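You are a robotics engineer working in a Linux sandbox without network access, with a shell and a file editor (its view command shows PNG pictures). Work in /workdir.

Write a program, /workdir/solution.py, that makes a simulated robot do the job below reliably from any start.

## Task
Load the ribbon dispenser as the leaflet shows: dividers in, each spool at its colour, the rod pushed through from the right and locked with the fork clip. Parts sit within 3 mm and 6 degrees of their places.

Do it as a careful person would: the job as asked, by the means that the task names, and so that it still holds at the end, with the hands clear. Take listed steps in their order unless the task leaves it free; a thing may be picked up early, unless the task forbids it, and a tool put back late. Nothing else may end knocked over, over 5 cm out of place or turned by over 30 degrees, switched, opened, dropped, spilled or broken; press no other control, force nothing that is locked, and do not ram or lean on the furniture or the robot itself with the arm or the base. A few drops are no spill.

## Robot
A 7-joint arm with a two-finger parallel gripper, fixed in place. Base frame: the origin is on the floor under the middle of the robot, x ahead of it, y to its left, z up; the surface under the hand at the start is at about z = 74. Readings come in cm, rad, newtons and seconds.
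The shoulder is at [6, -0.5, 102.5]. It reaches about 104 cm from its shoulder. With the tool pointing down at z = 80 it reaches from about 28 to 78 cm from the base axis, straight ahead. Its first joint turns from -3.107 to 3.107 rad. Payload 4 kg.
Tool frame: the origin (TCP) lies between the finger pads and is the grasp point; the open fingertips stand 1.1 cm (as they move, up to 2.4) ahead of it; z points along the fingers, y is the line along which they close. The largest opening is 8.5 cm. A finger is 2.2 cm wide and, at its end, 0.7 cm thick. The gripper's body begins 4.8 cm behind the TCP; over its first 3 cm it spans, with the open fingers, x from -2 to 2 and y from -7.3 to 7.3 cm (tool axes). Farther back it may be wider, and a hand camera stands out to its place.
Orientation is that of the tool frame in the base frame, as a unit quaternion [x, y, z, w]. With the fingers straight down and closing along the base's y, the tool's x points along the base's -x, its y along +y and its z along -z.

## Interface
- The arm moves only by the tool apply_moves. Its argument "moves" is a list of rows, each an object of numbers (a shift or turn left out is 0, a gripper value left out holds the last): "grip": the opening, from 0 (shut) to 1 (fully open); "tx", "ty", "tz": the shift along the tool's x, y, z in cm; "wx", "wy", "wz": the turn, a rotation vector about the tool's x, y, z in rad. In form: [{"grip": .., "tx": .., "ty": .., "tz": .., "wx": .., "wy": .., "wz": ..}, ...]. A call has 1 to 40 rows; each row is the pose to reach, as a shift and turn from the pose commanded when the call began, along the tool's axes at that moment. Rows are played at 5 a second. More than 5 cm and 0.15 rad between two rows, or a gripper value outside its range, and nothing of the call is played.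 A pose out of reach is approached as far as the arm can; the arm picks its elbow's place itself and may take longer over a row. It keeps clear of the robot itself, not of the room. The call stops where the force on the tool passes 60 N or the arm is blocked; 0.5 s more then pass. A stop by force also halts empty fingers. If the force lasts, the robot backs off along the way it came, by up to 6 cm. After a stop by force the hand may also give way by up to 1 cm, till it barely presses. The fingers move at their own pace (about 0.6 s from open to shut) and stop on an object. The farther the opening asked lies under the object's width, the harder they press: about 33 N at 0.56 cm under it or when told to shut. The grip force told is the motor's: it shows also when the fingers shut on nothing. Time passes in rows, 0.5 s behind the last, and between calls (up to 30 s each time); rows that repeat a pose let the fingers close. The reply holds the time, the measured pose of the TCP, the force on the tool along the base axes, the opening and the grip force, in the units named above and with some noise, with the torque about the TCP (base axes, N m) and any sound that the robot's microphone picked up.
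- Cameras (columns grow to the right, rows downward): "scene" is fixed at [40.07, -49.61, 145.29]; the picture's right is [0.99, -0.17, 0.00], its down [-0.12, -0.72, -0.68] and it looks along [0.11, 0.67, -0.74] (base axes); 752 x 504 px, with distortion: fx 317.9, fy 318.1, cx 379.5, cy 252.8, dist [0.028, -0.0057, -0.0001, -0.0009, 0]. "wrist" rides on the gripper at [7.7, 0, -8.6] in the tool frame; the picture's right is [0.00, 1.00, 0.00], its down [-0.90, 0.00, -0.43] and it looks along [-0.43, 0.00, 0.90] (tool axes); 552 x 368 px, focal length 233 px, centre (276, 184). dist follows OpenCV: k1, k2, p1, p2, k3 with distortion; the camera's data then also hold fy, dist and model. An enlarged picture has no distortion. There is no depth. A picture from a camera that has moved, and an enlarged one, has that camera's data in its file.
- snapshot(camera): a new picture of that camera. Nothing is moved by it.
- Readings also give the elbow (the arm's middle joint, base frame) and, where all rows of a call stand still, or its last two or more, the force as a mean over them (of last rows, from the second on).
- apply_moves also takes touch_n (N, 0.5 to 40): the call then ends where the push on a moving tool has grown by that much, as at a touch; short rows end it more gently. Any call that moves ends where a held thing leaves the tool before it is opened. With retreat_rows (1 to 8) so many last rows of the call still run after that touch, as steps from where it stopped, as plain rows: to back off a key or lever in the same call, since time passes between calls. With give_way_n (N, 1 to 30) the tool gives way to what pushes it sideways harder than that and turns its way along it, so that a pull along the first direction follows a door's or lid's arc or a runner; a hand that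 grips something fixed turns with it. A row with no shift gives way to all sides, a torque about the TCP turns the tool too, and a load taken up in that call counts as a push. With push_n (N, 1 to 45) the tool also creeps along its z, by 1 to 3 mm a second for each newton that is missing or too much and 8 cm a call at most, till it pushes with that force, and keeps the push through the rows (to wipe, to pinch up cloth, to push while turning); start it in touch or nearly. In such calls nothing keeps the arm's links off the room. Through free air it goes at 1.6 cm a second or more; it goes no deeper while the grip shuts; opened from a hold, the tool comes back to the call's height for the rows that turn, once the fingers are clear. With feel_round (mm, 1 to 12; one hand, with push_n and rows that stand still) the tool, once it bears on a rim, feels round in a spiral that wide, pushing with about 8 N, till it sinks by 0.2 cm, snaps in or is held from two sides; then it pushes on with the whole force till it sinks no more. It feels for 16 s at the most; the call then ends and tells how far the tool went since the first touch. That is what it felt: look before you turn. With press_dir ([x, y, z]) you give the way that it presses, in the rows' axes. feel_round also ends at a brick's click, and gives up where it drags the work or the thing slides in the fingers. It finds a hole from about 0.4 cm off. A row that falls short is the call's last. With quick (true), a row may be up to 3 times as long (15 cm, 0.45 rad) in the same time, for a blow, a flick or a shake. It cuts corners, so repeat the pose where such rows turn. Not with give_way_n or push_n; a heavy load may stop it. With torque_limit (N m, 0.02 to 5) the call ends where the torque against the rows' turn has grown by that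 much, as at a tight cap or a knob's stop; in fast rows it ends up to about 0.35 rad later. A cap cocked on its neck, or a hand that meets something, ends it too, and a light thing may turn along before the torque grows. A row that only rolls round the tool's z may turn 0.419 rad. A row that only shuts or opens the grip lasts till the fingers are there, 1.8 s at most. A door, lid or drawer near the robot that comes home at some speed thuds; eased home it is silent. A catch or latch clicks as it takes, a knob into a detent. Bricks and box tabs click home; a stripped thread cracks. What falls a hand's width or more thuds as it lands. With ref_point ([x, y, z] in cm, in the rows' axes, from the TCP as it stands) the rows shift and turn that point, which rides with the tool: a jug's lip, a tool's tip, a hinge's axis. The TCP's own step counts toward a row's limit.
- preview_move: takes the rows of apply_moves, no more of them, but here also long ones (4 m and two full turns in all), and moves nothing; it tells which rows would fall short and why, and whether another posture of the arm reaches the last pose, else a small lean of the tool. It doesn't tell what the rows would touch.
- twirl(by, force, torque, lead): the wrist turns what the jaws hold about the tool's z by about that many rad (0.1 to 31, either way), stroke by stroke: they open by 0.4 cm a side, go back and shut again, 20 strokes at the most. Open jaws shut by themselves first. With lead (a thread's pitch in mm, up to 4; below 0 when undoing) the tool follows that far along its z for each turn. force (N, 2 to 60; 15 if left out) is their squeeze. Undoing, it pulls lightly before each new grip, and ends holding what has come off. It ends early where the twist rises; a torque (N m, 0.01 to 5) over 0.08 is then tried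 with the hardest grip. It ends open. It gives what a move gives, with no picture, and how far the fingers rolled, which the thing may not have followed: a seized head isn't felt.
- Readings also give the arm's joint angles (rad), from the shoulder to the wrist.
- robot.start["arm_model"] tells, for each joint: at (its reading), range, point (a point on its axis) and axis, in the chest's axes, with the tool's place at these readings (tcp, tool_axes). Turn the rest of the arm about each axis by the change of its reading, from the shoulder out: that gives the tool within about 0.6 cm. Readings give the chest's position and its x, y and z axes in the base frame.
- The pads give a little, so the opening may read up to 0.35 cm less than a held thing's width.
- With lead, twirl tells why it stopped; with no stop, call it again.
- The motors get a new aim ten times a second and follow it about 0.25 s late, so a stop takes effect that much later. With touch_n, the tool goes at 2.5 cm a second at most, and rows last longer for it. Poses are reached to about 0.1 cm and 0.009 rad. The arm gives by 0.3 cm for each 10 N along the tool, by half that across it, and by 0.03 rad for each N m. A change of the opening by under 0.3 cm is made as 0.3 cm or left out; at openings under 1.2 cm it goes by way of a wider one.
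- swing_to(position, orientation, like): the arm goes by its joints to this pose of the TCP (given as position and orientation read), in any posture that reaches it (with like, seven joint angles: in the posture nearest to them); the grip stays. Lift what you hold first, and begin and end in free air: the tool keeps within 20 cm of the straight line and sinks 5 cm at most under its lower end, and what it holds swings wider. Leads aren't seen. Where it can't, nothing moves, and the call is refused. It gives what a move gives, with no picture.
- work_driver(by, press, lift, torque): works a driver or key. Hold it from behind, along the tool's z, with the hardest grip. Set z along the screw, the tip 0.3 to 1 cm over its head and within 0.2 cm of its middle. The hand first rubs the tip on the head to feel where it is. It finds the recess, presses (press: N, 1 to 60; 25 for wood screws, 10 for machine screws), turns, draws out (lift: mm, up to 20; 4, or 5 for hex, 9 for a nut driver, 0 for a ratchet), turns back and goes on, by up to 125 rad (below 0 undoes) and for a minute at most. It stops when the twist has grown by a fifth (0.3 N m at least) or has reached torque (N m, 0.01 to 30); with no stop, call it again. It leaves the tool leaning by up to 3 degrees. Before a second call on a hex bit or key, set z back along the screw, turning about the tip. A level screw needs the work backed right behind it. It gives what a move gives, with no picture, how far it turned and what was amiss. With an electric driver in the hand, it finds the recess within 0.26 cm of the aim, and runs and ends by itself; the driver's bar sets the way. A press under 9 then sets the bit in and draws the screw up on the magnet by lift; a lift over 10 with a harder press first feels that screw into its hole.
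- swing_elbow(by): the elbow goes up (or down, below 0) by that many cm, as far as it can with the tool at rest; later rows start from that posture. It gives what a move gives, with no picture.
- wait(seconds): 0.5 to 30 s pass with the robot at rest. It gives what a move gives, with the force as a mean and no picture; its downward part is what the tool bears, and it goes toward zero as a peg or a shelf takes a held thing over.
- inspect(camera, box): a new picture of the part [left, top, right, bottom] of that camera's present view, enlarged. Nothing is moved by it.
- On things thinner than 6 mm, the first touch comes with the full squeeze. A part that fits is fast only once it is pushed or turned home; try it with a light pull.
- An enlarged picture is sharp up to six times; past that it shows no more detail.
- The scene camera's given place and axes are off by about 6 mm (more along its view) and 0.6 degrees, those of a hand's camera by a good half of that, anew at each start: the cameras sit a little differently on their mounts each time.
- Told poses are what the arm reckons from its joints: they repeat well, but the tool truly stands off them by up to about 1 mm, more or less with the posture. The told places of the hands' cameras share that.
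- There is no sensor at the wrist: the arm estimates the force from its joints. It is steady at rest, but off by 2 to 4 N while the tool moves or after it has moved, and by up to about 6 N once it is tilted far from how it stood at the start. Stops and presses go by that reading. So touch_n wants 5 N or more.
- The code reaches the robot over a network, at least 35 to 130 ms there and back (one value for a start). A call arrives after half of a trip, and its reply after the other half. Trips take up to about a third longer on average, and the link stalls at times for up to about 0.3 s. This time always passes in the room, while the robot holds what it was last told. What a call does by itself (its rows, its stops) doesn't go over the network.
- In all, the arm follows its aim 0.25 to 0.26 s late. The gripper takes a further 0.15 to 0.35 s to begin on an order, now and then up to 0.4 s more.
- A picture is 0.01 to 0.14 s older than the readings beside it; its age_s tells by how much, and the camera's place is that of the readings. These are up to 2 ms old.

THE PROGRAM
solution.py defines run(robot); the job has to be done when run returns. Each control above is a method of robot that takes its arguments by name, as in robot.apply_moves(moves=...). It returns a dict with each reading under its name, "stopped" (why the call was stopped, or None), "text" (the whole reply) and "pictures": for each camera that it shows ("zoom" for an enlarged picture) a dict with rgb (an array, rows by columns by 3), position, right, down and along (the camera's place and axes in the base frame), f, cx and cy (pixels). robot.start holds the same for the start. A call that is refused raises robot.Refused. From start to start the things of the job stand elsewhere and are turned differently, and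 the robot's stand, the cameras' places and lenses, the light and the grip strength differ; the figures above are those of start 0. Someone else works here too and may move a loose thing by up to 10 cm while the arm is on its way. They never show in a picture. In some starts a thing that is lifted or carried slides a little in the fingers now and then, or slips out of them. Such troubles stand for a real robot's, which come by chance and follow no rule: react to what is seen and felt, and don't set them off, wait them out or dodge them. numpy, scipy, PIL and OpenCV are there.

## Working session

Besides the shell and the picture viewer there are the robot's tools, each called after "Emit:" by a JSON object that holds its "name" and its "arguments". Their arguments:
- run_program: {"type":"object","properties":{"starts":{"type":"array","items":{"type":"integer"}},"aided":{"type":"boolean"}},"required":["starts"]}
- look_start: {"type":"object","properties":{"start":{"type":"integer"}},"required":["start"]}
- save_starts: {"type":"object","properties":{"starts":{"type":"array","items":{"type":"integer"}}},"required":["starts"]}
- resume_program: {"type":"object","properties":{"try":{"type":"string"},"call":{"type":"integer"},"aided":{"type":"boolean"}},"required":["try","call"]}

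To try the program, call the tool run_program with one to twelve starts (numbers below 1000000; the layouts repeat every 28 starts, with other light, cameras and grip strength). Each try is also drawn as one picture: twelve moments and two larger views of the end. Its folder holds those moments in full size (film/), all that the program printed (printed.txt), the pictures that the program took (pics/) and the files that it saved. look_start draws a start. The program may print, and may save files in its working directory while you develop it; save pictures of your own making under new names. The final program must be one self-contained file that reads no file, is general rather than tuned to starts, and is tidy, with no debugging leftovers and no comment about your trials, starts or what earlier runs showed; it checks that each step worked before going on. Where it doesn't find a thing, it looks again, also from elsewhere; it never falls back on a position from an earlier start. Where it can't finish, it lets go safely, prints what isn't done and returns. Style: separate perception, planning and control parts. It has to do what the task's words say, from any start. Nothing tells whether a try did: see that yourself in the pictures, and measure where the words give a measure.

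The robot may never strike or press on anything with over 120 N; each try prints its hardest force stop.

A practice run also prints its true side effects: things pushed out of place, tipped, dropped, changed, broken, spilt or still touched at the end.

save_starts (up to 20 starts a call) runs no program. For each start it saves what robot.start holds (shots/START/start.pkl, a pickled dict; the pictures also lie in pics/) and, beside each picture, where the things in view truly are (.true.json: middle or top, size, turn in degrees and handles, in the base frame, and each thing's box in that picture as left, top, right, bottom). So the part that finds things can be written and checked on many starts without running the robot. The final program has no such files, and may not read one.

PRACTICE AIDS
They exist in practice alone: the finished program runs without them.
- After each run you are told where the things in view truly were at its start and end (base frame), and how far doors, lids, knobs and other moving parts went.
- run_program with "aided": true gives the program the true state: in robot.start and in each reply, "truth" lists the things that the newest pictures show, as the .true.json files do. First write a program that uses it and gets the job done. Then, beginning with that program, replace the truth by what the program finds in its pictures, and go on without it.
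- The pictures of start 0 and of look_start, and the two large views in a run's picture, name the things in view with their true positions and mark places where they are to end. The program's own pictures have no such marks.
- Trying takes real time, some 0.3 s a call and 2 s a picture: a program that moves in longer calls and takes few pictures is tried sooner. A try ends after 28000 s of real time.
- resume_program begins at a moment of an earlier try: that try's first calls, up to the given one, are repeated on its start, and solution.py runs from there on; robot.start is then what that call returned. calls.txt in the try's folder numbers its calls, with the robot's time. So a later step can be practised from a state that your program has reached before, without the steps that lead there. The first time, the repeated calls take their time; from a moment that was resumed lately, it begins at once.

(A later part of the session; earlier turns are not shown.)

View /workdir/runs/032_start355/film.png

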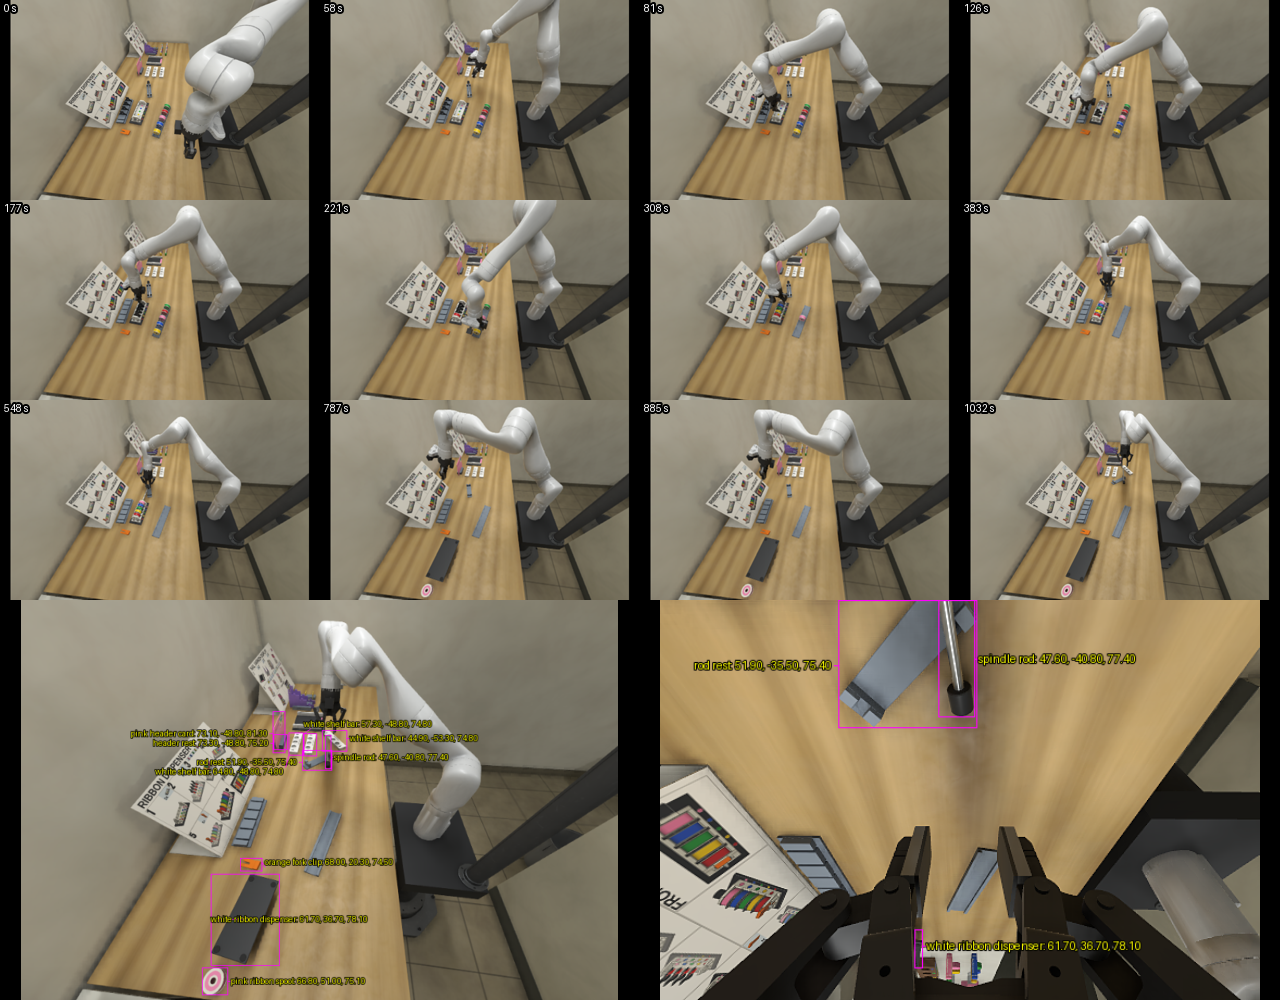

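```bash
cd /workdir; wc -l src/*; cat src/j_job.py
```

```text
    19 src/0_head.py
   196 src/a_geometry.py
   175 src/b_shapes.py
   140 src/c_views.py
   166 src/d_fit.py
   336 src/e_find.py
   160 src/f_scene.py
   448 src/g_plan.py
   106 src/h_arm.py
   212 src/i_look.py
   250 src/j_job.py
  2208 total


# --------------------------------------------------------------------------
# Control: the job
# --------------------------------------------------------------------------

MOST_STEPS = 90
FEEL = 7  # N, a touch that the arm tells well from its own friction
LIGHT = 5  # N, the lightest touch that it tells at all
OVERSHOOT = 0.8  # how far beyond a seat the hand aims, to end on a touch


class Loader:
    """Takes one part after the other to its seat in the dispenser."""

    def __init__(self, robot):
        self.arm, self.scene = Arm(robot), Scene()
        self.camera = Camera(robot, self.arm)
        self.lookout = Lookout(self.camera, self.arm, self.scene)
        self.to_review = [self.scene.all_of(kind) for kind in ("divider", "spool")]
        self.grasp, self.misses, self.pressed, self.in_doubt = None, 0, False, True

    def step(self):
        """Do the next thing that the job needs. After a setback, that is to look the bench over."""
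        scene = self.scene
        try:
            if self.in_doubt:
                self.check_hand()
                self.lookout.take_stock()
            elif scene.in_hand is not None:
                self.put(scene.in_hand)
            elif self.to_review and scene.are_home(self.to_review[0]):
                self.lookout.review(self.to_review.pop(0))
            elif due_parts(scene) == [scene.clip] and clip_entered(scene) and not self.pressed:
                self.press_clip()
            else:
                self.pick(next_part(scene))
            self.in_doubt = False
        except Setback as setback:
            print(f"Looking again: {setback}.")
            self.in_doubt = True

    def finish(self):
        """Set down what the hand still holds, and take the hand clear of the bench."""
        arm, scene = self.arm, self.scene
        self.check_hand()
        if scene.in_hand is not None:
            self.set_down(plan_put(scene, scene.in_hand, self.grasp, np.inf))
            scene.in_hand = None
            arm.grip(release_opening(self.grasp))
        arm.rise(scene.floor)
        arm.glide(raised(arm.aim, max(scene.floor + 10 - lowest(arm.aim), 0)))

    def check_hand(self):
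        """Notice a part that has left the fingers, and open them if they are empty."""
        if self.scene.in_hand is not None and self.arm.width < self.grasp.width - 0.3:
            self.scene.lose(self.scene.in_hand, self.arm.pose[:3, 3])
            self.scene.in_hand = None
        if self.scene.in_hand is None:
            self.arm.load = None
            self.arm.rise(self.scene.floor)
            self.arm.grip(OPEN)

    # Taking a part

    def pick(self, part):
        arm, scene = self.arm, self.scene
        views = self.lookout.size_up(part)
        plan = plan_part(scene, part)
        if plan is None:
            raise Setback(f"the {part.name} cannot be reached")
        grasp, tool = plan.grasp, inv(part.pose) @ plan.pick
        arm.travel(raised(plan.pick, 4.5), scene.floor, grasp.opening)
        views.append(self.camera.close_up(surround(part, 1.5)))
        self.lookout.measure(part, views, leeway(0.3, 0.3, 0.2, 0, 0, 2), shift(*part.middle))
        tool, threaded = part.pose @ tool, part is scene.rod and rod_entered(scene)
        arm.glide(arm.steer(tool), touch=FEEL)
        if (arm.pose - tool)[2, 3] > 0.7:
            raise Setback(f"the fingers met something over the {part.name}")
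        arm.grip(0)
        if abs(arm.width - grasp.width) > 0.3:
            arm.grip(grasp.opening)
            raise Setback(f"the fingers missed the {part.name}")
        part.pose, scene.in_hand, self.misses, self.pressed = None, part, 0, False
        self.hold(inv(grasp.tool), grasp)
        if threaded:
            return self.insert(part, rod_target_like(scene, tool @ inv(grasp.tool)))
        arm.rise(scene.floor)
        self.look_at_held()

    def hold(self, held, grasp):
        self.grasp = replace(grasp, tool=inv(held))
        self.arm.load = place(held, self.scene.in_hand.shape.corners)

    def look_at_held(self, *more_views):
        part, held = self.scene.in_hand, inv(self.grasp.tool)
        view = self.camera.close_up(surround(replace(part, pose=self.arm.pose @ held), 1.5))
        self.hold(self.lookout.measure_held(part, held, [*more_views, view]), self.grasp)
        return view

    # Putting a part in its place

    def put(self, part):
        target = plan_put(self.scene, part, self.grasp, self.misses)
        self.misses += 1
        if target.fixture is None:
            self.set_down(target)
            self.let_go(part, target)
        else:
            self.arm.travel(self.tool_for(target, target.standoff), self.scene.floor)
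            self.insert(part, self.line_up(part, target))

    def tool_for(self, target, short=0.0):
        """The tool pose that has the held part so far short of a target."""
        return moved(target.pose, target.way * short) @ self.grasp.tool

    def short_of(self, target):
        """How far the held part is from its target, along the way by which it enters."""
        return (self.arm.pose @ inv(self.grasp.tool) - target.pose)[:3, 3] @ target.way

    def go_along(self, target, short, aside=np.zeros(3), step=4.5, touch=FEEL):
        """Take the held part by touch to so far short of its target."""
        return self.arm.glide(self.arm.steer(moved(self.tool_for(target, short), aside)), step=step, touch=touch)

    def set_down(self, target):
        """Lower the held part till it touches the table."""
        arm, tool = self.arm, self.tool_for(target)
        arm.travel(raised(tool, self.scene.floor - lowest(tool, arm.load)), self.scene.floor)
        if self.go_along(target, target.standoff) == "done":
            self.go_along(target, -OVERSHOOT, step=0.4)

    def line_up(self, part, target):
        """Measure the held part and its fixture in the same pictures. Returns the target as they show it."""
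        wide = self.camera.close_up(surround(target.fixture, 1.0))
        close = self.look_at_held(wide)
        held = (part.shape, self.arm.pose @ inv(self.grasp.tool))
        slack = END_ON if part is self.scene.rod else NEAR_BY
        change = self.lookout.measure_fixture(target.fixture, [wide, close], slack, [held])
        return replace(target, pose=change @ target.pose, way=change[:3, :3] @ target.way)

    def insert(self, part, target):
        """Let go of a part that goes in, or that will not come out again; keep any other for a new try."""
        enter = {"divider": self.lower_divider, "spool": self.lower_spool,
                 "rod": self.push_rod, "clip": self.slide_clip}[part.kind]
        back_out = self.draw_rod_out if part is self.scene.rod else self.lift_out
        if enter(target) or not back_out(target):
            self.let_go(part, target)

    def slide_in(self, target, tolerance, sideways, step, overshoot=OVERSHOOT, headway=0.3):
        """Go along the way to a target; where the part catches, lift it off and try a little aside."""
        arm, way = self.arm, target.way
        end, left = arm.steer(self.tool_for(target, -overshoot)), np.inf
        offsets, offset = iter(sideways), np.zeros(3)
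        while offset is not None:
            arm.glide(moved(end, offset), step=step, touch=FEEL)
            before, left = left, self.short_of(target)
            if left < tolerance:
                return True
            if left > before - headway:
                back, offset = moved(arm.aim, 0.4 * way), next(offsets, None)
                if offset is not None:
                    arm.glide(back, moved(end, offset + way * ((back - end)[:3, 3] @ way)))
        return False

    def lower(self, target, start, tolerance, step):
        across, along = target.pose[:3, 0], target.pose[:3, 1]
        self.go_along(target, start)
        return self.slide_in(target, tolerance, [along * y for y in (0.15, -0.15, 0.3, -0.3)]
                             + [across * x for x in (0.3, -0.3)], step)

    def lower_divider(self, target):
        """A divider, seen edge on, may have slid in the fingers unnoticed; so in its rest any stop will do."""
        depth = SIDE_TOP - FLOOR_Z if target.is_final else RACK_TOP - REST_FLOOR
        return self.lower(target, depth + 0.9, depth - 0.4, 0.12) or not target.is_final

    def lower_spool(self, target):
        return self.lower(target, target.standoff - 0.9, 0.8, 0.25)

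    def push_rod(self, target):
        """Ease the tip into the first hole, then push on; the dispenser is too light for groping at its wall."""
        self.go_along(target, min(self.short_of(target), ROD_LENGTH + 0.5))
        self.go_along(target, min(self.short_of(target), ROD_LENGTH - 2), step=0.2)
        if self.short_of(target) > ROD_LENGTH - 1.3:
            return False
        target = plan_push(self.scene, self.grasp, target)
        self.go_along(target, min(self.short_of(target), target.standoff), step=0.4)
        return self.slide_in(target, 0.3, [0.2 * EZ, -0.2 * EZ], 0.4, overshoot=0.5, headway=0.7)

    def slide_clip(self, target):
        """Bring the prongs against the end wall, stand the clip upright on them, and slide it down the wall."""
        arm, dispenser, depth = self.arm, target.fixture.pose, GUIDE_TOP - FLOOR_Z
        across, outward = dispenser[:3, 0], dispenser[:3, 1]
        self.go_along(target, target.standoff, 1.7 * outward)
        self.go_along(target, depth + 0.7, 1.7 * outward)
        self.go_along(target, depth + 0.7, 0.1 * outward, step=0.15, touch=LIGHT)
        lean = (arm.pose - self.tool_for(target))[:3, 3] @ outward / (CLIP_BLADE + CLIP_HEAD / 2)
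        tips = shift(*place(dispenser, (0, CLIP_Y, GUIDE_TOP + 0.7)))
        upright = tips @ turn(across, np.degrees(lean)) @ inv(tips) @ arm.aim
        arm.glide(raised(upright, -1.0), raised(upright, -depth - 0.7 - OVERSHOOT), step=0.3, touch=12)
        return self.short_of(target) < depth - 0.5

    def lift_out(self, target):
        return self.go_along(target, target.standoff, step=1.5, touch=None) == "done"

    def draw_rod_out(self, target):
        """The rod's groove may hook the dispenser: pull by touch, and see that the dispenser has stayed."""
        across = self.scene.dispenser.pose[:3, 0]
        for aside in [0 * EZ] + 2 * [far * way for far in (0.15, 0.3) for way in (EZ, -EZ, across, -across)]:
            self.go_along(target, self.short_of(target) - 0.2, aside, touch=None)
            if self.go_along(target, target.standoff, aside, step=0.3, touch=LIGHT) == "done":
                break
        self.go_along(target, self.short_of(target), touch=None)
        view = self.camera.close_up(surround(target.fixture, 1.0))
        return self.short_of(target) > ROD_LENGTH and self.lookout.sees(target.fixture, [view], END_ON)

    def let_go(self, part, target):
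        """Open the fingers, take them off, and see that the part has stayed."""
        arm, scene = self.arm, self.scene
        tool, part.pose, scene.in_hand = arm.pose, target.pose, None
        if target.is_final and part.kind in ("rod", "clip"):  # these do not drop the rest of the way
            part.pose = moved(scene.homes(part)[0], target.way * max(self.short_of(target), 0))
        arm.grip(release_opening(self.grasp))
        arm.rise(scene.floor)
        self.lookout.check(part, target.fixture, tool)
        if target.is_final and not scene.is_home(part) and not (part is scene.clip and clip_entered(scene)):
            raise Setback(f"the {part.name} is not in its seat")

    def press_clip(self):
        """Push the clip home with the fingertips on its head."""
        arm, clip = self.arm, self.scene.clip
        tool, self.pressed = plan_press(self.scene), True
        arm.travel(raised(tool, 1.0), self.scene.floor, 0)
        arm.glide(arm.steer(tool), step=0.3, touch=FEEL)
        arm.glide(raised(arm.aim, -clip_entered(self.scene) - 3), step=0.3, touch=35)
        clip.pose = raised(clip.pose, (arm.pose - tool)[2, 3])
        arm.rise(self.scene.floor)
        self.lookout.check(clip, self.scene.dispenser, tool)


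def run(robot):
    loader = Loader(robot)
    for _ in range(MOST_STEPS):
        if not loader.scene.are_home(loader.scene.parts):
            loader.step()
    try:
        loader.finish()
    except Setback as setback:
        print(f"While leaving the bench: {setback}.")
    left = [part.name for part in loader.scene.parts if not loader.scene.is_home(part)]
    print("Not in place: " + ", ".join(left) + "." if left else "The dispenser is loaded and locked.")
```

```bash
cd /workdir; cat src/h_arm.py src/i_look.py
```

```text
# --------------------------------------------------------------------------
# Control: the arm and its fingers
# --------------------------------------------------------------------------

class Arm:
    """Moves the tool through poses of the base frame and keeps track of the commanded one."""

    def __init__(self, robot):
        self.robot = robot
        self.reading = robot.start
        self.aim = self.pose
        self.load = None  # points of the held part, in the tool's frame

    @property
    def pose(self):
        return pose(Rotation.from_quat(self.reading["orientation"]).as_matrix(), self.reading["position"])

    @property
    def width(self):
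        return self.reading["width"]

    def _call(self, control, **arguments):
        try:
            self.reading = control(**arguments)
        except self.robot.Refused as refusal:
            raise Setback(f"the robot refused: {refusal}") from refusal

    def _rows(self, poses, step):
        rows, last = [], self.aim
        for T in poses:
            change = difference(inv(last) @ T)
            count = 1 + int(max(np.linalg.norm(change[:3]) / step, np.linalg.norm(change[3:]) / 0.145))
            if np.abs(change).max() > 1e-4:
                rows += [last @ nudge(change * k / count) for k in range(1, count + 1)]
            last = T
        return rows

    def glide(self, *poses, opening=None, step=4.5, touch=None):
        """Go through the poses in straight lines. Returns "done", "touch" or "short"."""
        rows = self._rows(poses, step) + [poses[-1]]
        grip = {} if opening is None else {"grip": float(min(opening / OPEN, 1))}
        guard = {} if touch is None else {"touch_n": touch}
        for first in range(0, len(rows), 40):
            batch, start = rows[first:first + 40], self.aim
            moves = [dict(zip(("tx", "ty", "tz", "wx", "wy", "wz"), map(float, difference(inv(start) @ T))), **grip)
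                     for T in batch]
            self._call(self.robot.apply_moves, moves=moves, **guard)
            stopped = self.reading["stopped"] or ""
            if "as much as was asked" in stopped:
                self.aim = self._reached([start] + batch, stopped)
                return "touch"
            if stopped or "out of reach" in self.reading["text"]:
                self.aim = self.pose
                if "left the tool" in stopped:
                    self.load = None
                    raise Setback("the part slipped out of the fingers")
                return "short"
            self.aim = batch[-1]
        return "done"

    def _reached(self, line, stopped):
        """After a touch the commanded pose lies on the rows' line, as far along as the tool got."""
        row = int(re.search(r"row (\d+)", stopped).group(1))
        poses = [a @ nudge(difference(inv(a) @ b) * s)
                 for a, b in list(zip(line, line[1:]))[max(row - 5, 0):row] for s in np.linspace(0, 1, 21)]
        return min(poses, key=lambda T: np.linalg.norm((T - self.pose)[:3, 3]))

    def grip(self, opening):
        """Open or shut the fingers where the tool stands."""
        if opening > self.width:
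            self.load = None
        self.glide(self.aim, opening=opening)

    def swing(self, goal):
        """Go by the joints to the upright-elbow posture of a pose."""
        angles, _ = posture(goal)
        if angles is None:
            raise Setback("a pose is out of reach")
        self._call(self.robot.swing_to, position=goal[:3, 3].tolist(), like=angles.tolist(),
                   orientation=Rotation.from_matrix(goal[:3, :3]).as_quat().tolist())
        arrived = np.linalg.norm((self.pose - goal)[:3, 3]) < 0.5
        self.aim = goal if arrived else self.pose

    def steer(self, goal):
        """The pose to command so that the tool, which friction holds a little off its aim, gets to the goal."""
        return pose(goal[:3, :3] @ self.pose[:3, :3].T @ self.aim[:3, :3], goal[:3, 3] + (self.aim - self.pose)[:3, 3])

    def rise(self, floor):
        """Go straight up, gently at first, till the hand and its load are above the floor."""
        height = floor - lowest(self.aim, self.load)
        if height > 0.1:
            self.glide(raised(self.aim, min(height, 1)), raised(self.aim, height), step=1.5)

    def travel(self, goal, floor, opening=None):
        """Go over everything lower than the floor to a pose; under the floor, go by touch."""
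        *over, _ = route(self.aim, goal, floor, self.load)
        if self.glide(*over, opening=opening) != "done":
            self.rise(floor + 9)
            self.swing(raised(goal, max(floor + 9 - lowest(goal, self.load), 0)))
            if self.glide(over[-1], opening=opening) != "done":
                raise Setback("the arm did not get there")
        self.aim = moved(self.aim, 0.3 * (self.pose - self.aim)[:3, 3])
        if over[-1][2, 3] > goal[2, 3] and self.glide(goal, touch=9) != "done":
            raise Setback("the hand met something on its way down")


# --------------------------------------------------------------------------
# Control: looking about the bench
# --------------------------------------------------------------------------

SEARCH_FLOOR = TABLE_Z + 14  # over things that are not known yet


class Camera:
    """The camera on the hand."""

    def __init__(self, robot, arm):
        self.robot, self.arm = robot, arm
        self.mount, self.gains, self.whole = CAMERA_MOUNT, None, None

    def _view(self, picture):
        if self.gains is None:
            self.gains = wood_gains(picture["rgb"])
        return View((picture["rgb"] * self.gains / 255).astype(np.float32), picture["f"],
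                    (picture["cx"] - 0.5, picture["cy"] - 0.5), self.arm.pose, self.arm.width, self.mount)

    def snapshot(self):
        self.whole = self._view(self.robot.snapshot(camera="wrist")["pictures"]["wrist"])
        return self.whole

    def close_up(self, points):
        """The part of the camera's view that shows these points, enlarged."""
        whole = self.whole
        whole = View(whole.image, whole.focal, whole.centre, self.arm.pose, self.arm.width, self.mount)
        pixels = np.clip(whole.project(points), 0, whole.size)
        low, high = pixels.min(0), pixels.max(0)
        share = max(*(high - low) / whole.size, whole.pixels_per_cm(points.mean(0)) / FINEST_SCALE, 0.2)
        if share > 0.9:
            return self.snapshot()
        half = share * whole.size / 2
        middle = np.clip((low + high) / 2, half, whole.size - half)
        zoom = self.robot.inspect(camera="wrist", box=np.r_[middle - half, middle + half].tolist())
        return self._view(zoom["pictures"]["zoom"])


class Lookout:
    """Takes the camera to where it sees best, and keeps the scene up to date."""

    def __init__(self, camera, arm, scene):
        self.camera, self.arm, self.scene = camera, arm, scene
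        self.overlooks = cycle(overlooks())
        self.searched = defaultdict(list)  # by tone, the places looked at in vain
        self.side = -1  # changes with each fresh start, so that a glare does not blind it twice

    def look_from(self, tool, points):
        self.arm.travel(tool, self.scene.floor)
        return self.camera.close_up(points)

    def look_from_both_sides(self, points):
        floor = max(self.scene.floor, SEARCH_FLOOR)
        return [self.look_from(vantage(points.mean(0), 22, floor, self.arm.load, aside=aside), points)
                for aside in (-7.5, 7.5)]

    def overlook(self):
        if self.camera.whole is None:
            self.arm.swing(next(self.overlooks))
        else:
            self.arm.travel(next(self.overlooks), self.scene.floor)
        return self.camera.snapshot()

    def take_stock(self):
        """Find everything anew, apart from the part in the hand and those in their seats."""
        scene = self.scene
        for part in scene.parts:
            if not scene.is_home(part):
                part.pose = None
        self.side = -self.side
        overviews = [self.overlook(), self.overlook()]
        self.find_fixtures(overviews)
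        close_views = [self.look_over(fixture) for fixture in scene.fixtures if fixture.pose is not None]
        for part in scene.missing():
            self.find_stray(part, [overviews, *close_views])
        scene.bare_spots = bare_table(overviews, scene.on_bench)

    def find_fixtures(self, views):
        scene = self.scene
        if scene.leaflet.pose is None:
            scene.leaflet.shape = find_backdrop(views[0])
            scene.leaflet.pose = None if scene.leaflet.shape is None else np.eye(4)
        placed = [] if scene.leaflet.pose is None else [(scene.leaflet.shape, scene.leaflet.pose)]
        for fixture in scene.fixtures:
            fit = find_fixture(fixture.shape, views, placed,
                               scene.on_bench if fixture is scene.dispenser else scene.by_dispenser)
            if fit.edges > LEAST_EDGES:
                placed.append((fixture.shape, fit.pose))
                scene.move(fixture, facing_like(fit.pose, fixture.pose))
            elif fixture is scene.dispenser:
                raise Setback("the dispenser was not found")
            else:
                fixture.pose = None

    def calibrate(self):
        """Measure where the camera sits on the hand, which way the dispenser faces, and its dots. Returns the views."""
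        scene, dispenser, camera = self.scene, self.scene.dispenser, self.camera
        others, points = scene.placed(dispenser), surround(dispenser, 1.5)
        views = [self.look_from(tool, points) for tool in ring_of_vantages(dispenser.middle, scene.floor)]
        views += self.look_from_both_sides(points)
        fits = [fit_shape(DISPENSER, dispenser.pose @ turn(EZ, a), views, ON_TABLE, others) for a in (0, 180)]
        rough = max(fits, key=lambda fit: dots_shown(views, fit.pose)).pose
        mount, T = calibrate_mount(*calibrate_mount(camera.mount, rough, views, others), views, others)
        colours = bay_colours(views, T)
        if judge(DISPENSER, T, views, others).edges < 0.5 or colours is None:
            dispenser.pose = None
            raise Setback("the dispenser could not be measured")
        camera.mount, dispenser.pose, scene.bay_colours = mount, T, colours
        return views

    def look_over(self, fixture):
        """Measure a fixture from close by, and find the missing parts that sit in it. Returns the views."""
        scene = self.scene
        if fixture is scene.dispenser and scene.bay_colours is None:
            return self.calibrate()
        views = self.look_from_both_sides(surround(fixture, 2.5))
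        for _ in range(2):
            fit = fit_shape(fixture.shape, fixture.pose, views, ON_TABLE, scene.placed(fixture))
            scene.move(fixture, on_table(fit.pose))
            for part in scene.missing():
                found = find_seated(part, scene.seats(fixture, part), views, scene.placed())
                if is_convincing(part, found):
                    part.pose = found.pose
        if fit.edges < LEAST_EDGES:
            if fixture is scene.dispenser:
                raise Setback("the dispenser is not where it was")
            fixture.pose = None
        return views

    def review(self, parts):
        """Find the parts of a finished step anew in the dispenser, before the next step hides them."""
        for part in parts:
            self.scene.lose(part, part.middle)
        self.look_over(self.scene.dispenser)

    def find_stray(self, part, view_sets):
        """Look closely at the patches of a part's tone that nothing known explains."""
        scene, placed, searched = self.scene, self.scene.placed(), self.searched[part.tone]
        patches = [patch for views in view_sets for patch in sightings(views, part.tone, placed)
                   if scene.on_bench(patch[0])]
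        reach, best = 2 * part.shape.radius if part.kind == "rod" else part.shape.radius + 3, 0
        for _ in patches[:3]:
            near = likeliest(patches, scene.last_seen.get(part.name, scene.dispenser.middle), searched)
            views = self.look_from_both_sides(near + reach * np.r_[np.eye(3)[:2], -np.eye(3)[:2]])
            for group in attitudes(part.kind):
                fit = find_loose(part.shape, part.tone, group, views, near, placed)
                if (is_convincing(part, fit) and fit.quality > best
                        and -0.9 < clearance(part.shape, fit.pose, placed) < 0.5):
                    part.pose, best = grounded(part, fit.pose, views, placed), fit.quality
                    scene.last_seen[part.name] = near
                    if is_convincing(part, fit, 1.3):
                        return
            searched.append(near)

    def measure(self, part, views, slack, frame=None):
        """Take a part's pose from new views, the last of which has to show it still there."""
        others = self.scene.placed(part)
        fit = fit_shape(part.shape, part.pose, views, slack, others, frame)
        last = fit_shape(part.shape, fit.pose, views[-1:], leeway(0.15, 0.15, 0.15, 0, 0, 0), others)
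        if not is_convincing(part, fit) or not is_convincing(part, last, 0.65):
            self.searched[part.tone].append(part.middle)
            self.scene.lose(part, part.middle)
            raise Setback(f"the {part.name} is not where it should be")
        part.pose = grounded(part, fit.pose, views, others)

    def size_up(self, part):
        """Measure a part from both sides, before its grasp is chosen. Returns the views."""
        tools = [vantage(part.middle, 17, self.scene.floor, aside=aside * self.side) for aside in (-5, 6)]
        views = [self.look_from(tool, surround(part, 1.5)) for tool in tools]
        self.measure(part, views, slack_of(part, 0.8, 8))
        return views

    def check(self, part, fixture, tool):
        """Look at a part that the hand has just left at this tool pose, and at what it sits in."""
        scene, T = self.scene, part.pose
        if part is scene.rod and fixture is scene.dispenser:
            views = self.look_from_both_sides(surround(fixture, 2.5))
        else:
            aside = vantage(place(tool, (0, 0, 2)), 17, scene.floor, like=tool, aside=5 * self.side)
            views = [self.look_from(aside, surround(part, 1.5))]
        if fixture is not None:
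            part.pose = self.measure_fixture(fixture, views, NEAR_BY) @ T
        self.measure(part, views, SLACK_IN_SEAT[part.kind] if fixture is scene.dispenser else slack_of(part, 0.6, 8))

    def measure_held(self, part, held, views):
        """Where a part sits in the tool's frame; as a rule the pads leave it free only in their plane."""
        tool = views[-1].tool
        pivot = tool @ shift(z=finger_reach(self.arm.width) - 0.8)
        edge_on = self.arm.width < 0.7
        fit = fit_shape(part.shape, tool @ held, views, EDGE_ON if edge_on else SLACK_IN_HAND[part.kind], frame=pivot)
        if fit.edges < 0.5 and not edge_on:
            askew = fit_shape(part.shape, fit.pose, views, SLACK_IN_HAND[part.kind] + ASKEW, frame=pivot)
            fit = askew if askew.edges > fit.edges + 0.1 else fit
        if part.kind == "rod":
            fit = fit_held_rod(fit.pose, views, pivot)
        if not is_convincing(part, fit):
            raise Setback(f"the {part.name} does not sit in the fingers as it should")
        return inv(tool) @ fit.pose

    def sees(self, fixture, views, slack):
        """Do the views show a fixture about where it was?"""
        return fit_shape(fixture.shape, fixture.pose, views, slack, self.scene.placed(fixture)).edges > LEAST_EDGES

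    def measure_fixture(self, fixture, views, slack, hiders=()):
        """Take a fixture's pose from new views. Returns how it has changed."""
        fit = fit_shape(fixture.shape, fixture.pose, views, slack, [*self.scene.placed(fixture), *hiders])
        if fit.edges < LEAST_EDGES:
            raise Setback(f"the {fixture.name} is not where it was")
        return self.scene.move(fixture, fit.pose)
```

```bash
cd /workdir; cat src/f_scene.py; sed -n 1,175p src/b_shapes.py
```

```text
# --------------------------------------------------------------------------
# What is known of the bench
# --------------------------------------------------------------------------

HOME_WITHIN = {"divider": 0.45, "spool": 0.45, "rod": 0.25, "clip": 0.3}


class Setback(Exception):
    """A step did not go as planned; the bench has to be looked over again."""


@dataclass(eq=False)
class Thing:
    name: str
    kind: str
    shape: Shape
    tone: str = "mixed"
    pose: np.ndarray = None

    @property
    def middle(self):
        return place(self.pose, self.shape.middle)


class Scene:
    def __init__(self):
        self.dispenser = Thing("dispenser", "fixture", DISPENSER)
        self.rack = Thing("divider rest", "fixture", RACK)
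        self.spool_rest = Thing("spool rest", "fixture", SPOOL_REST)
        self.rod_rest = Thing("rod rest", "fixture", ROD_REST)
        self.leaflet = Thing("leaflet", "fixture", None)
        self.dividers = [Thing("divider", "divider", DIVIDER, "black") for _ in SLOT_Y]
        self.spools = {c: Thing(c + " spool", "spool", SPOOLS[c], c) for c in COLOURS}
        self.rod = Thing("rod", "rod", ROD, "black")
        self.clip = Thing("clip", "clip", CLIP, "orange")
        self.fixtures = [self.dispenser, self.rack, self.spool_rest, self.rod_rest]
        self.parts = [*self.dividers, *self.spools.values(), self.rod, self.clip]
        self.bay_colours = None
        self.in_hand = None
        self.bare_spots = np.zeros((0, 3))
        self.last_seen = {}  # by a part's name, where such a part was lost or found loose

    def placed(self, *but):
        return [(thing.shape, thing.pose) for thing in [*self.fixtures, self.leaflet, *self.parts]
                if thing.pose is not None and thing not in but]

    def missing(self):
        return [part for part in self.parts if part.pose is None and part is not self.in_hand]

    def lose(self, part, near):
        part.pose, self.last_seen[part.name] = None, near

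    @property
    def floor(self):
        """The height above which the hand and its load are clear of everything on the bench."""
        return 1.5 + max([place(T, shape.corners)[:, 2].max() for shape, T in self.placed(self.leaflet)]
                         + [TABLE_Z + WALL_TOP])

    def on_bench(self, point):
        """Does a point lie ahead of the robot, within its reach and in front of the leaflet?"""
        back = np.inf if self.leaflet.pose is None else self.leaflet.shape.low[0]
        return 25 < point[0] < back and np.hypot(*point[:2]) < 88

    def by_dispenser(self, point):
        """Does a point lie in this job's part of the bench, rather than in another's?"""
        return self.on_bench(point) and np.linalg.norm(point - self.dispenser.middle) < 50

    def rod_seat(self, back=0.0):
        return self.dispenser.pose @ shift(0, -WALL_OUT - back, HOLE_Z)

    def clip_seat(self, above=0.0):
        return self.dispenser.pose @ shift(0, CLIP_Y, FLOOR_Z + CLIP_BLADE + above)

    def homes(self, part):
        """The seats in the dispenser in which a part may end."""
        if self.dispenser.pose is None or self.bay_colours is None:
            return []
        if part.kind == "divider":
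            return [self.dispenser.pose @ shift(0, y, FLOOR_Z) for y in SLOT_Y]
        if part.kind == "spool":
            return [self.dispenser.pose @ shift(0, BAY_Y[self.bay_colours.index(part.tone)], SPOOL_SEAT_Z)]
        return [self.rod_seat() if part is self.rod else self.clip_seat()]

    def is_home(self, part):
        return any(sits_in(part, seat, HOME_WITHIN[part.kind], 7) for seat in self.homes(part))

    def all_of(self, kind):
        return [part for part in self.parts if part.kind == kind]

    def are_home(self, parts):
        return all(self.is_home(part) for part in parts)

    def vacant(self, seats, part):
        """Those of the seats that no other part of this kind sits in."""
        return [seat for seat in seats
                if not any(sits_in(other, seat, 1.3, 30) for other in self.all_of(part.kind) if other is not part)]

    def seats(self, fixture, part):
        """The vacant poses in which a part may be found in a fixture."""
        local = []
        if fixture is self.dispenser:
            local = {"divider": [shift(0, y, FLOOR_Z) for y in SLOT_Y],
                     "spool": [shift(0, y, SPOOL_SEAT_Z) for y in BAY_Y],
                     "rod": [shift(0, -WALL_OUT - back, HOLE_Z) for back in np.arange(0, 13, 0.8)],
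                     "clip": [shift(0, CLIP_Y, FLOOR_Z + CLIP_BLADE + above) for above in (0, 1, 2)]}[part.kind]
        elif (fixture, part.kind) == (self.rack, "divider"):
            local = [shift(x, y, REST_FLOOR) for y in RACK_Y for x in (0, -1, 1)]
        elif (fixture, part.kind) == (self.spool_rest, "spool"):
            local = [shift(0, y, SPOOL_REST_Z) for y in np.arange(-12.8, 13, 0.8)]
        elif (fixture, part.kind) == (self.rod_rest, "rod"):
            local = [turn(EZ, a) @ shift(0, y, ROD_REST_Z) for a in (0, 180) for y in (-7, -8, -9)]
        return self.vacant([fixture.pose @ T for T in local], part)

    def move(self, fixture, T):
        """Take a new pose for a fixture, and with it for the parts at home in it. Returns the change."""
        change = np.eye(4) if fixture.pose is None else T @ inv(fixture.pose)
        for part in self.parts:
            if fixture is self.dispenser and self.is_home(part):
                part.pose = change @ part.pose
        fixture.pose = T
        return change

    def in_dispenser(self, part):
        x, y, _ = place(inv(self.dispenser.pose), part.middle)
        return abs(x) < 3.5 and abs(y) < 9


def sits_in(part, seat, within, degrees):
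    """Does a part lie in this seat, whichever way round it may do so?"""
    if part.pose is None:
        return False
    T = inv(seat) @ part.pose
    axes = [1] if part.kind in ("spool", "rod") else [1, 2]
    return (np.linalg.norm(place(T, part.shape.middle) - part.shape.middle) < within
            and all(abs(T[k, k]) > np.cos(np.radians(degrees)) for k in axes)
            and {"spool": 1, "rod": T[1, 1]}.get(part.kind, T[2, 2]) > 0)


def rod_entered(scene):
    """How far the rod's tip stands in the dispenser's first hole, or None if it is elsewhere."""
    if scene.rod.pose is not None:
        T = inv(scene.dispenser.pose) @ scene.rod.pose
        if T[1, 1] > 0.9:
            outside = (-WALL_OUT - T[1, 3]) / T[1, 1]
            x, _, z = place(T, (0, outside, 0))
            if np.hypot(x, z - HOLE_Z) < 0.6 and -1 < outside < ROD_LENGTH - 0.3:
                return ROD_LENGTH - outside
    return None


def clip_entered(scene):
    """How far the clip stands above its seat with its prongs in the guide, or None."""
    if scene.clip.pose is not None:
        T = inv(scene.clip_seat()) @ scene.clip.pose
        x, y, z = place(T, (0, 0, -CLIP_BLADE))
        if T[2, 2] > 0.96 and abs(x) < 0.4 and abs(y) < 0.3 and z + CLIP_BLADE < GUIDE_TOP - FLOOR_Z - 0.15:
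            return z + CLIP_BLADE
    return None


# --------------------------------------------------------------------------
# The things of the job and the hand, as shapes
#
# Every shape has z up and y along the rod's line. The dispenser's origin is
# on the table under its middle dot, and its y points from the end that takes
# the rod (the leaflet's right) to the end with the guide for the clip.
# --------------------------------------------------------------------------

TABLE_Z = 74.0
COLOURS = ("red", "yellow", "green", "blue", "pink")
PITCH = 2.85
FLOOR_Z, HOLE_Z, WALL_TOP, GUIDE_TOP, SIDE_TOP = 1.46, 4.03, 5.84, 4.03, 2.96
WALL_IN, WALL_OUT, GUIDE_IN = 6.93, 7.72, 8.28
BAY_Y = [PITCH * k for k in (2, 1, 0, -1, -2)]
SLOT_Y = [PITCH * k for k in (1.5, 0.5, -0.5, -1.5)]
FLOOR_DOTS, FRONT_DOTS = [(0, FLOOR_Z + 0.05)], [(-4.0, 0.95), (-3.46, 2.18)]  # x and z
RACK_Y = [4.5 * k for k in (-2, -1, 0, 1, 2)]
REST_FLOOR, RACK_TOP, ROD_REST_Z = 0.59, 1.76, 2.45
DIVIDER_TOP, SPOOL_SEAT_Z, SPOOL_REST_Z = 5.4, 3.98, 3.05
SPOOL_RADIUS, SPOOL_HALF = 2.48, 1.115
KNOB_RADIUS, KNOB_LENGTH, ROD_LENGTH = 1.18, 2.52, 17.68
CLIP_HEAD, CLIP_BLADE, CLIP_Y = 1.61, 4.72, 7.97
LYING = {"divider": shift(0, 2.6, 0.185) @ turn(EX, 90), "spool": shift(z=SPOOL_HALF) @ turn(EX, 90),
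         "rod": shift(0, -7, KNOB_RADIUS - 0.03) @ turn(EX, -2.4), "clip": shift(0, 0, 0.58) @ turn(EX, 85.5)}


def dispenser_shape():
    wall = mirrored([(3.41, FLOOR_Z), (3.41, SIDE_TOP), (1.4, WALL_TOP)])
    block = mirrored([(1.18, FLOOR_Z), (1.18, 2.66), (1.11, SIDE_TOP)])
    solids = [box(-4.53, 4.53, -9.9, 10.4, 0.3, 0.9, "dark"),
              box(-3.41, 3.41, -WALL_OUT, 9.01, 0.9, FLOOR_Z, "white")]
    lines = []
    for s in (-1, 1):
        solids += [prism(wall, 1, s * WALL_IN, s * WALL_OUT, "white"),
                   box(s * 3.01, s * 3.41, -WALL_IN, WALL_IN, FLOOR_Z, SIDE_TOP, "white"),
                   box(s * 0.88, s * 2.1, GUIDE_IN, 8.675, FLOOR_Z, GUIDE_TOP, "white"),
                   box(s * 1.56, s * 2.1, WALL_OUT, GUIDE_IN, FLOOR_Z, GUIDE_TOP - 0.1, "white")]
        solids += [prism([(y + a, b) for a, b in block], 0, s * 2.61, s * 3.01, "white")
                   for y in BAY_Y]
        lines += ring(1, s * WALL_OUT, s, (0, HOLE_Z), 0.585)
        lines += ring(1, s * WALL_IN, -s, (0, HOLE_Z), 0.585)
    for y in BAY_Y:
        lines += ring(2, FLOOR_Z + 0.02, 1, (0, y), 0.745)
        lines += ring(2, 0.92, 1, (-4.0, y), 0.475)
        lines += ring(0, -3.43, -1, (y, 2.18), 0.575)
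    return Shape(solids, lines, step=0.3)


def divider_shape():
    foot = mirrored([(2.7, 0), (2.925, 0.25), (2.925, 1.46), (1.19, 3.37)])
    solids = [prism(foot, 1, -0.185, 0.185, "black"),
              box(-1.19, 1.19, -0.185, 0.185, 3.37, DIVIDER_TOP, "black")]
    lines = [e for s in (-1, 1) for e in ring(1, s * 0.185, s, (0, 2.56), 0.675)]
    return Shape(solids, lines, step=0.12)


def spool_shape(colour):
    solids = [cone(1, -0.94, 0.94, 2.37, 2.37, colour)]
    lines = []
    for s in (-1, 1):
        solids.append(cone(1, s * 0.94, s * SPOOL_HALF, SPOOL_RADIUS, SPOOL_RADIUS, "mixed"))
        for radius in (0.64, 1.11, 1.9):
            lines += ring(1, s * SPOOL_HALF, s, (0, 0), radius)
    shape = Shape(solids, lines, step=0.25)
    on_label = np.abs(np.hypot(shape.skin[:, 0], shape.skin[:, 2]) - 1.5) < 0.3
    shape.skin_tone[on_label] = colour
    return shape


def rod_shape():
    knob = [(-KNOB_LENGTH, 1.03), (-2.37, KNOB_RADIUS), (-0.15, KNOB_RADIUS), (0, 1.03)]
    shaft = [(0, 0.5), (15.02, 0.5), (15.49, 0.285), (16.28, 0.285)]
    point = [(16.28, 0.5), (16.6, 0.5), (ROD_LENGTH, 0.13)]
    return Shape([cone(1, a, b, ra, rb, tone, n=20)
                  for profile, tone in ((knob, "black"), (shaft, "metal"), (point, "metal"))
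                  for (a, ra), (b, rb) in zip(profile, profile[1:])], step=0.18)


def clip_shape():
    prong = [(0.37, -1.845), (1.48, -1.845), (1.48, -4.44), (1.29, -CLIP_BLADE),
             (0.65, -CLIP_BLADE), (0.37, -4.23)]
    solids = [box(-1.48, 1.48, -0.58, 0.58, 0, CLIP_HEAD, "orange"),
              box(-1.48, 1.48, -0.21, 0.21, -1.845, 0, "orange")]
    solids += [prism([(s * a, b) for a, b in prong], 1, -0.21, 0.21, "orange") for s in (-1, 1)]
    return Shape(solids, step=0.15)


def rack_shape():
    ends = [-11.2] + [y + s * 0.31 for y in RACK_Y for s in (-1, 1)] + [11.2]
    return Shape([box(-3.59, 3.59, -11.2, 11.2, 0, REST_FLOOR, "grey")]
                 + [box(-2.49, 2.49, a, b, REST_FLOOR, RACK_TOP, "grey")
                    for a, b in zip(ends[::2], ends[1::2])], step=0.4)


def spool_rest_shape():
    return Shape([box(-2.58, 2.58, -13.5, 13.5, 0, REST_FLOOR, "grey")]
                 + [box(s * 1.84, s * 2.58, -13.5, 13.5, REST_FLOOR, 1.18, "grey")
                    for s in (-1, 1)], step=0.4)


def rod_rest_shape():
    solids = [box(-1.99, 1.99, -6.75, 6.75, 0, REST_FLOOR, "grey")]
    for s in (-1, 1):
        solids.append(box(-0.65, 0.65, s * 5.55, s * 6.75, REST_FLOOR, ROD_REST_Z - 0.45, "grey"))
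        solids += [box(t * 0.65, t * 1.99, s * 5.55, s * 6.75, REST_FLOOR, 2.78, "grey") for t in (-1, 1)]
    return Shape(solids, step=0.4)


def finger_reach(width):
    """How far the fingertips stand ahead of the TCP at this opening."""
    return float(np.sqrt(5.75 ** 2 - (width / 2 - 0.57) ** 2)) - 3.33


def link(a, b, half_thickness, half_width):
    along = unit(np.subtract(b, a)) * half_thickness
    across = np.array([-along[1], along[0]])
    a, b = a - along, b + along
    return prism([a + across, b + across, b - across, a - across], 0, -half_width, half_width, "hand")


def finger_solids(width):
    tip, h = finger_reach(width), width / 2
    solids = []
    for s in (-1, 1):
        back = [(s * (h + a), tip - b) for a, b in ((0.65, 0.6), (1.2, 1.0), (1.4, 3.75), (0.65, 3.75))]
        knuckle, elbow = (s * (h + 0.75), tip - 4.45), (s * (h + 2.55), tip - 5.0)
        solids += [box(-1.09, 1.09, s * h, s * (h + 0.65), tip - 3.75, tip, "hand"), prism(back, 0, -0.8, 0.8, "hand"),
                   link((s * 1.32, -7.75), knuckle, 0.6, 1.95), link(knuckle, elbow, 0.65, 1.35),
                   link(elbow, (s * (5.6 + h / 7), -6.3 - h / 2), 0.7, 1.35),
                   prism(mirrored([(1.1, 0), (1.75, s * 1.2), (1.75, s * 3)]), 2, -7, -5, "hand")]
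    return solids + [box(-3.4, 3.4, -3.8, 3.8, -10, -6.8, "hand")]


@lru_cache(maxsize=None)
def _hand_shapes(width):
    body = [cone(2, -13, -8.2, 4.2, 3.8, "hand", n=12), cone(2, -31, -13, 4.8, 4.7, "hand", n=12),
            box(3.0, 9.7, -1.8, 1.8, -12.2, -8.2, "hand"), box(-7.3, -3.0, -1.8, 1.8, -13, -8, "hand"),
            box(3.0, 7.5, -4.7, 4.7, -16.5, -13.5, "hand")]
    return Shape(finger_solids(width), step=0.3), Shape(body, step=1.0)


def fingers_shape(width):
    return _hand_shapes(round(min(max(width, 0.0), 8.5), 1))[0]


def hand_body_shape():
    return _hand_shapes(8.5)[1]


def on_table(T):
    return raised(T, TABLE_Z - T[2, 3])


def clearance(shape, T, placed, limit=1.0):
    """About how far a placed shape keeps from the table and from the others, up to a limit."""
    points = place(T, shape.cloud)
    gaps = [points[:, 2].min() - TABLE_Z, limit]
    for other, U in placed:
        if np.linalg.norm(place(T, shape.middle) - place(U, other.middle)) < shape.radius + other.radius + limit:
            gaps += [other.nearest(place(inv(U), points), limit),
                     shape.nearest(place(inv(T) @ U, other.cloud), limit)]
    return float(min(gaps))


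def overlaps(shape, T, placed):
    """Does a placed shape take up much of the room of one of the others?"""
    core = place(T, shape.skin - 0.17 * shape.skin_normal)
    return any(np.mean(other.depth(place(inv(U), core)) < 0.05) > 0.3 for other, U in placed)


DISPENSER, DIVIDER, ROD, CLIP = dispenser_shape(), divider_shape(), rod_shape(), clip_shape()
RACK, SPOOL_REST, ROD_REST = rack_shape(), spool_rest_shape(), rod_rest_shape()
SPOOLS = {colour: spool_shape(colour) for colour in COLOURS}
```

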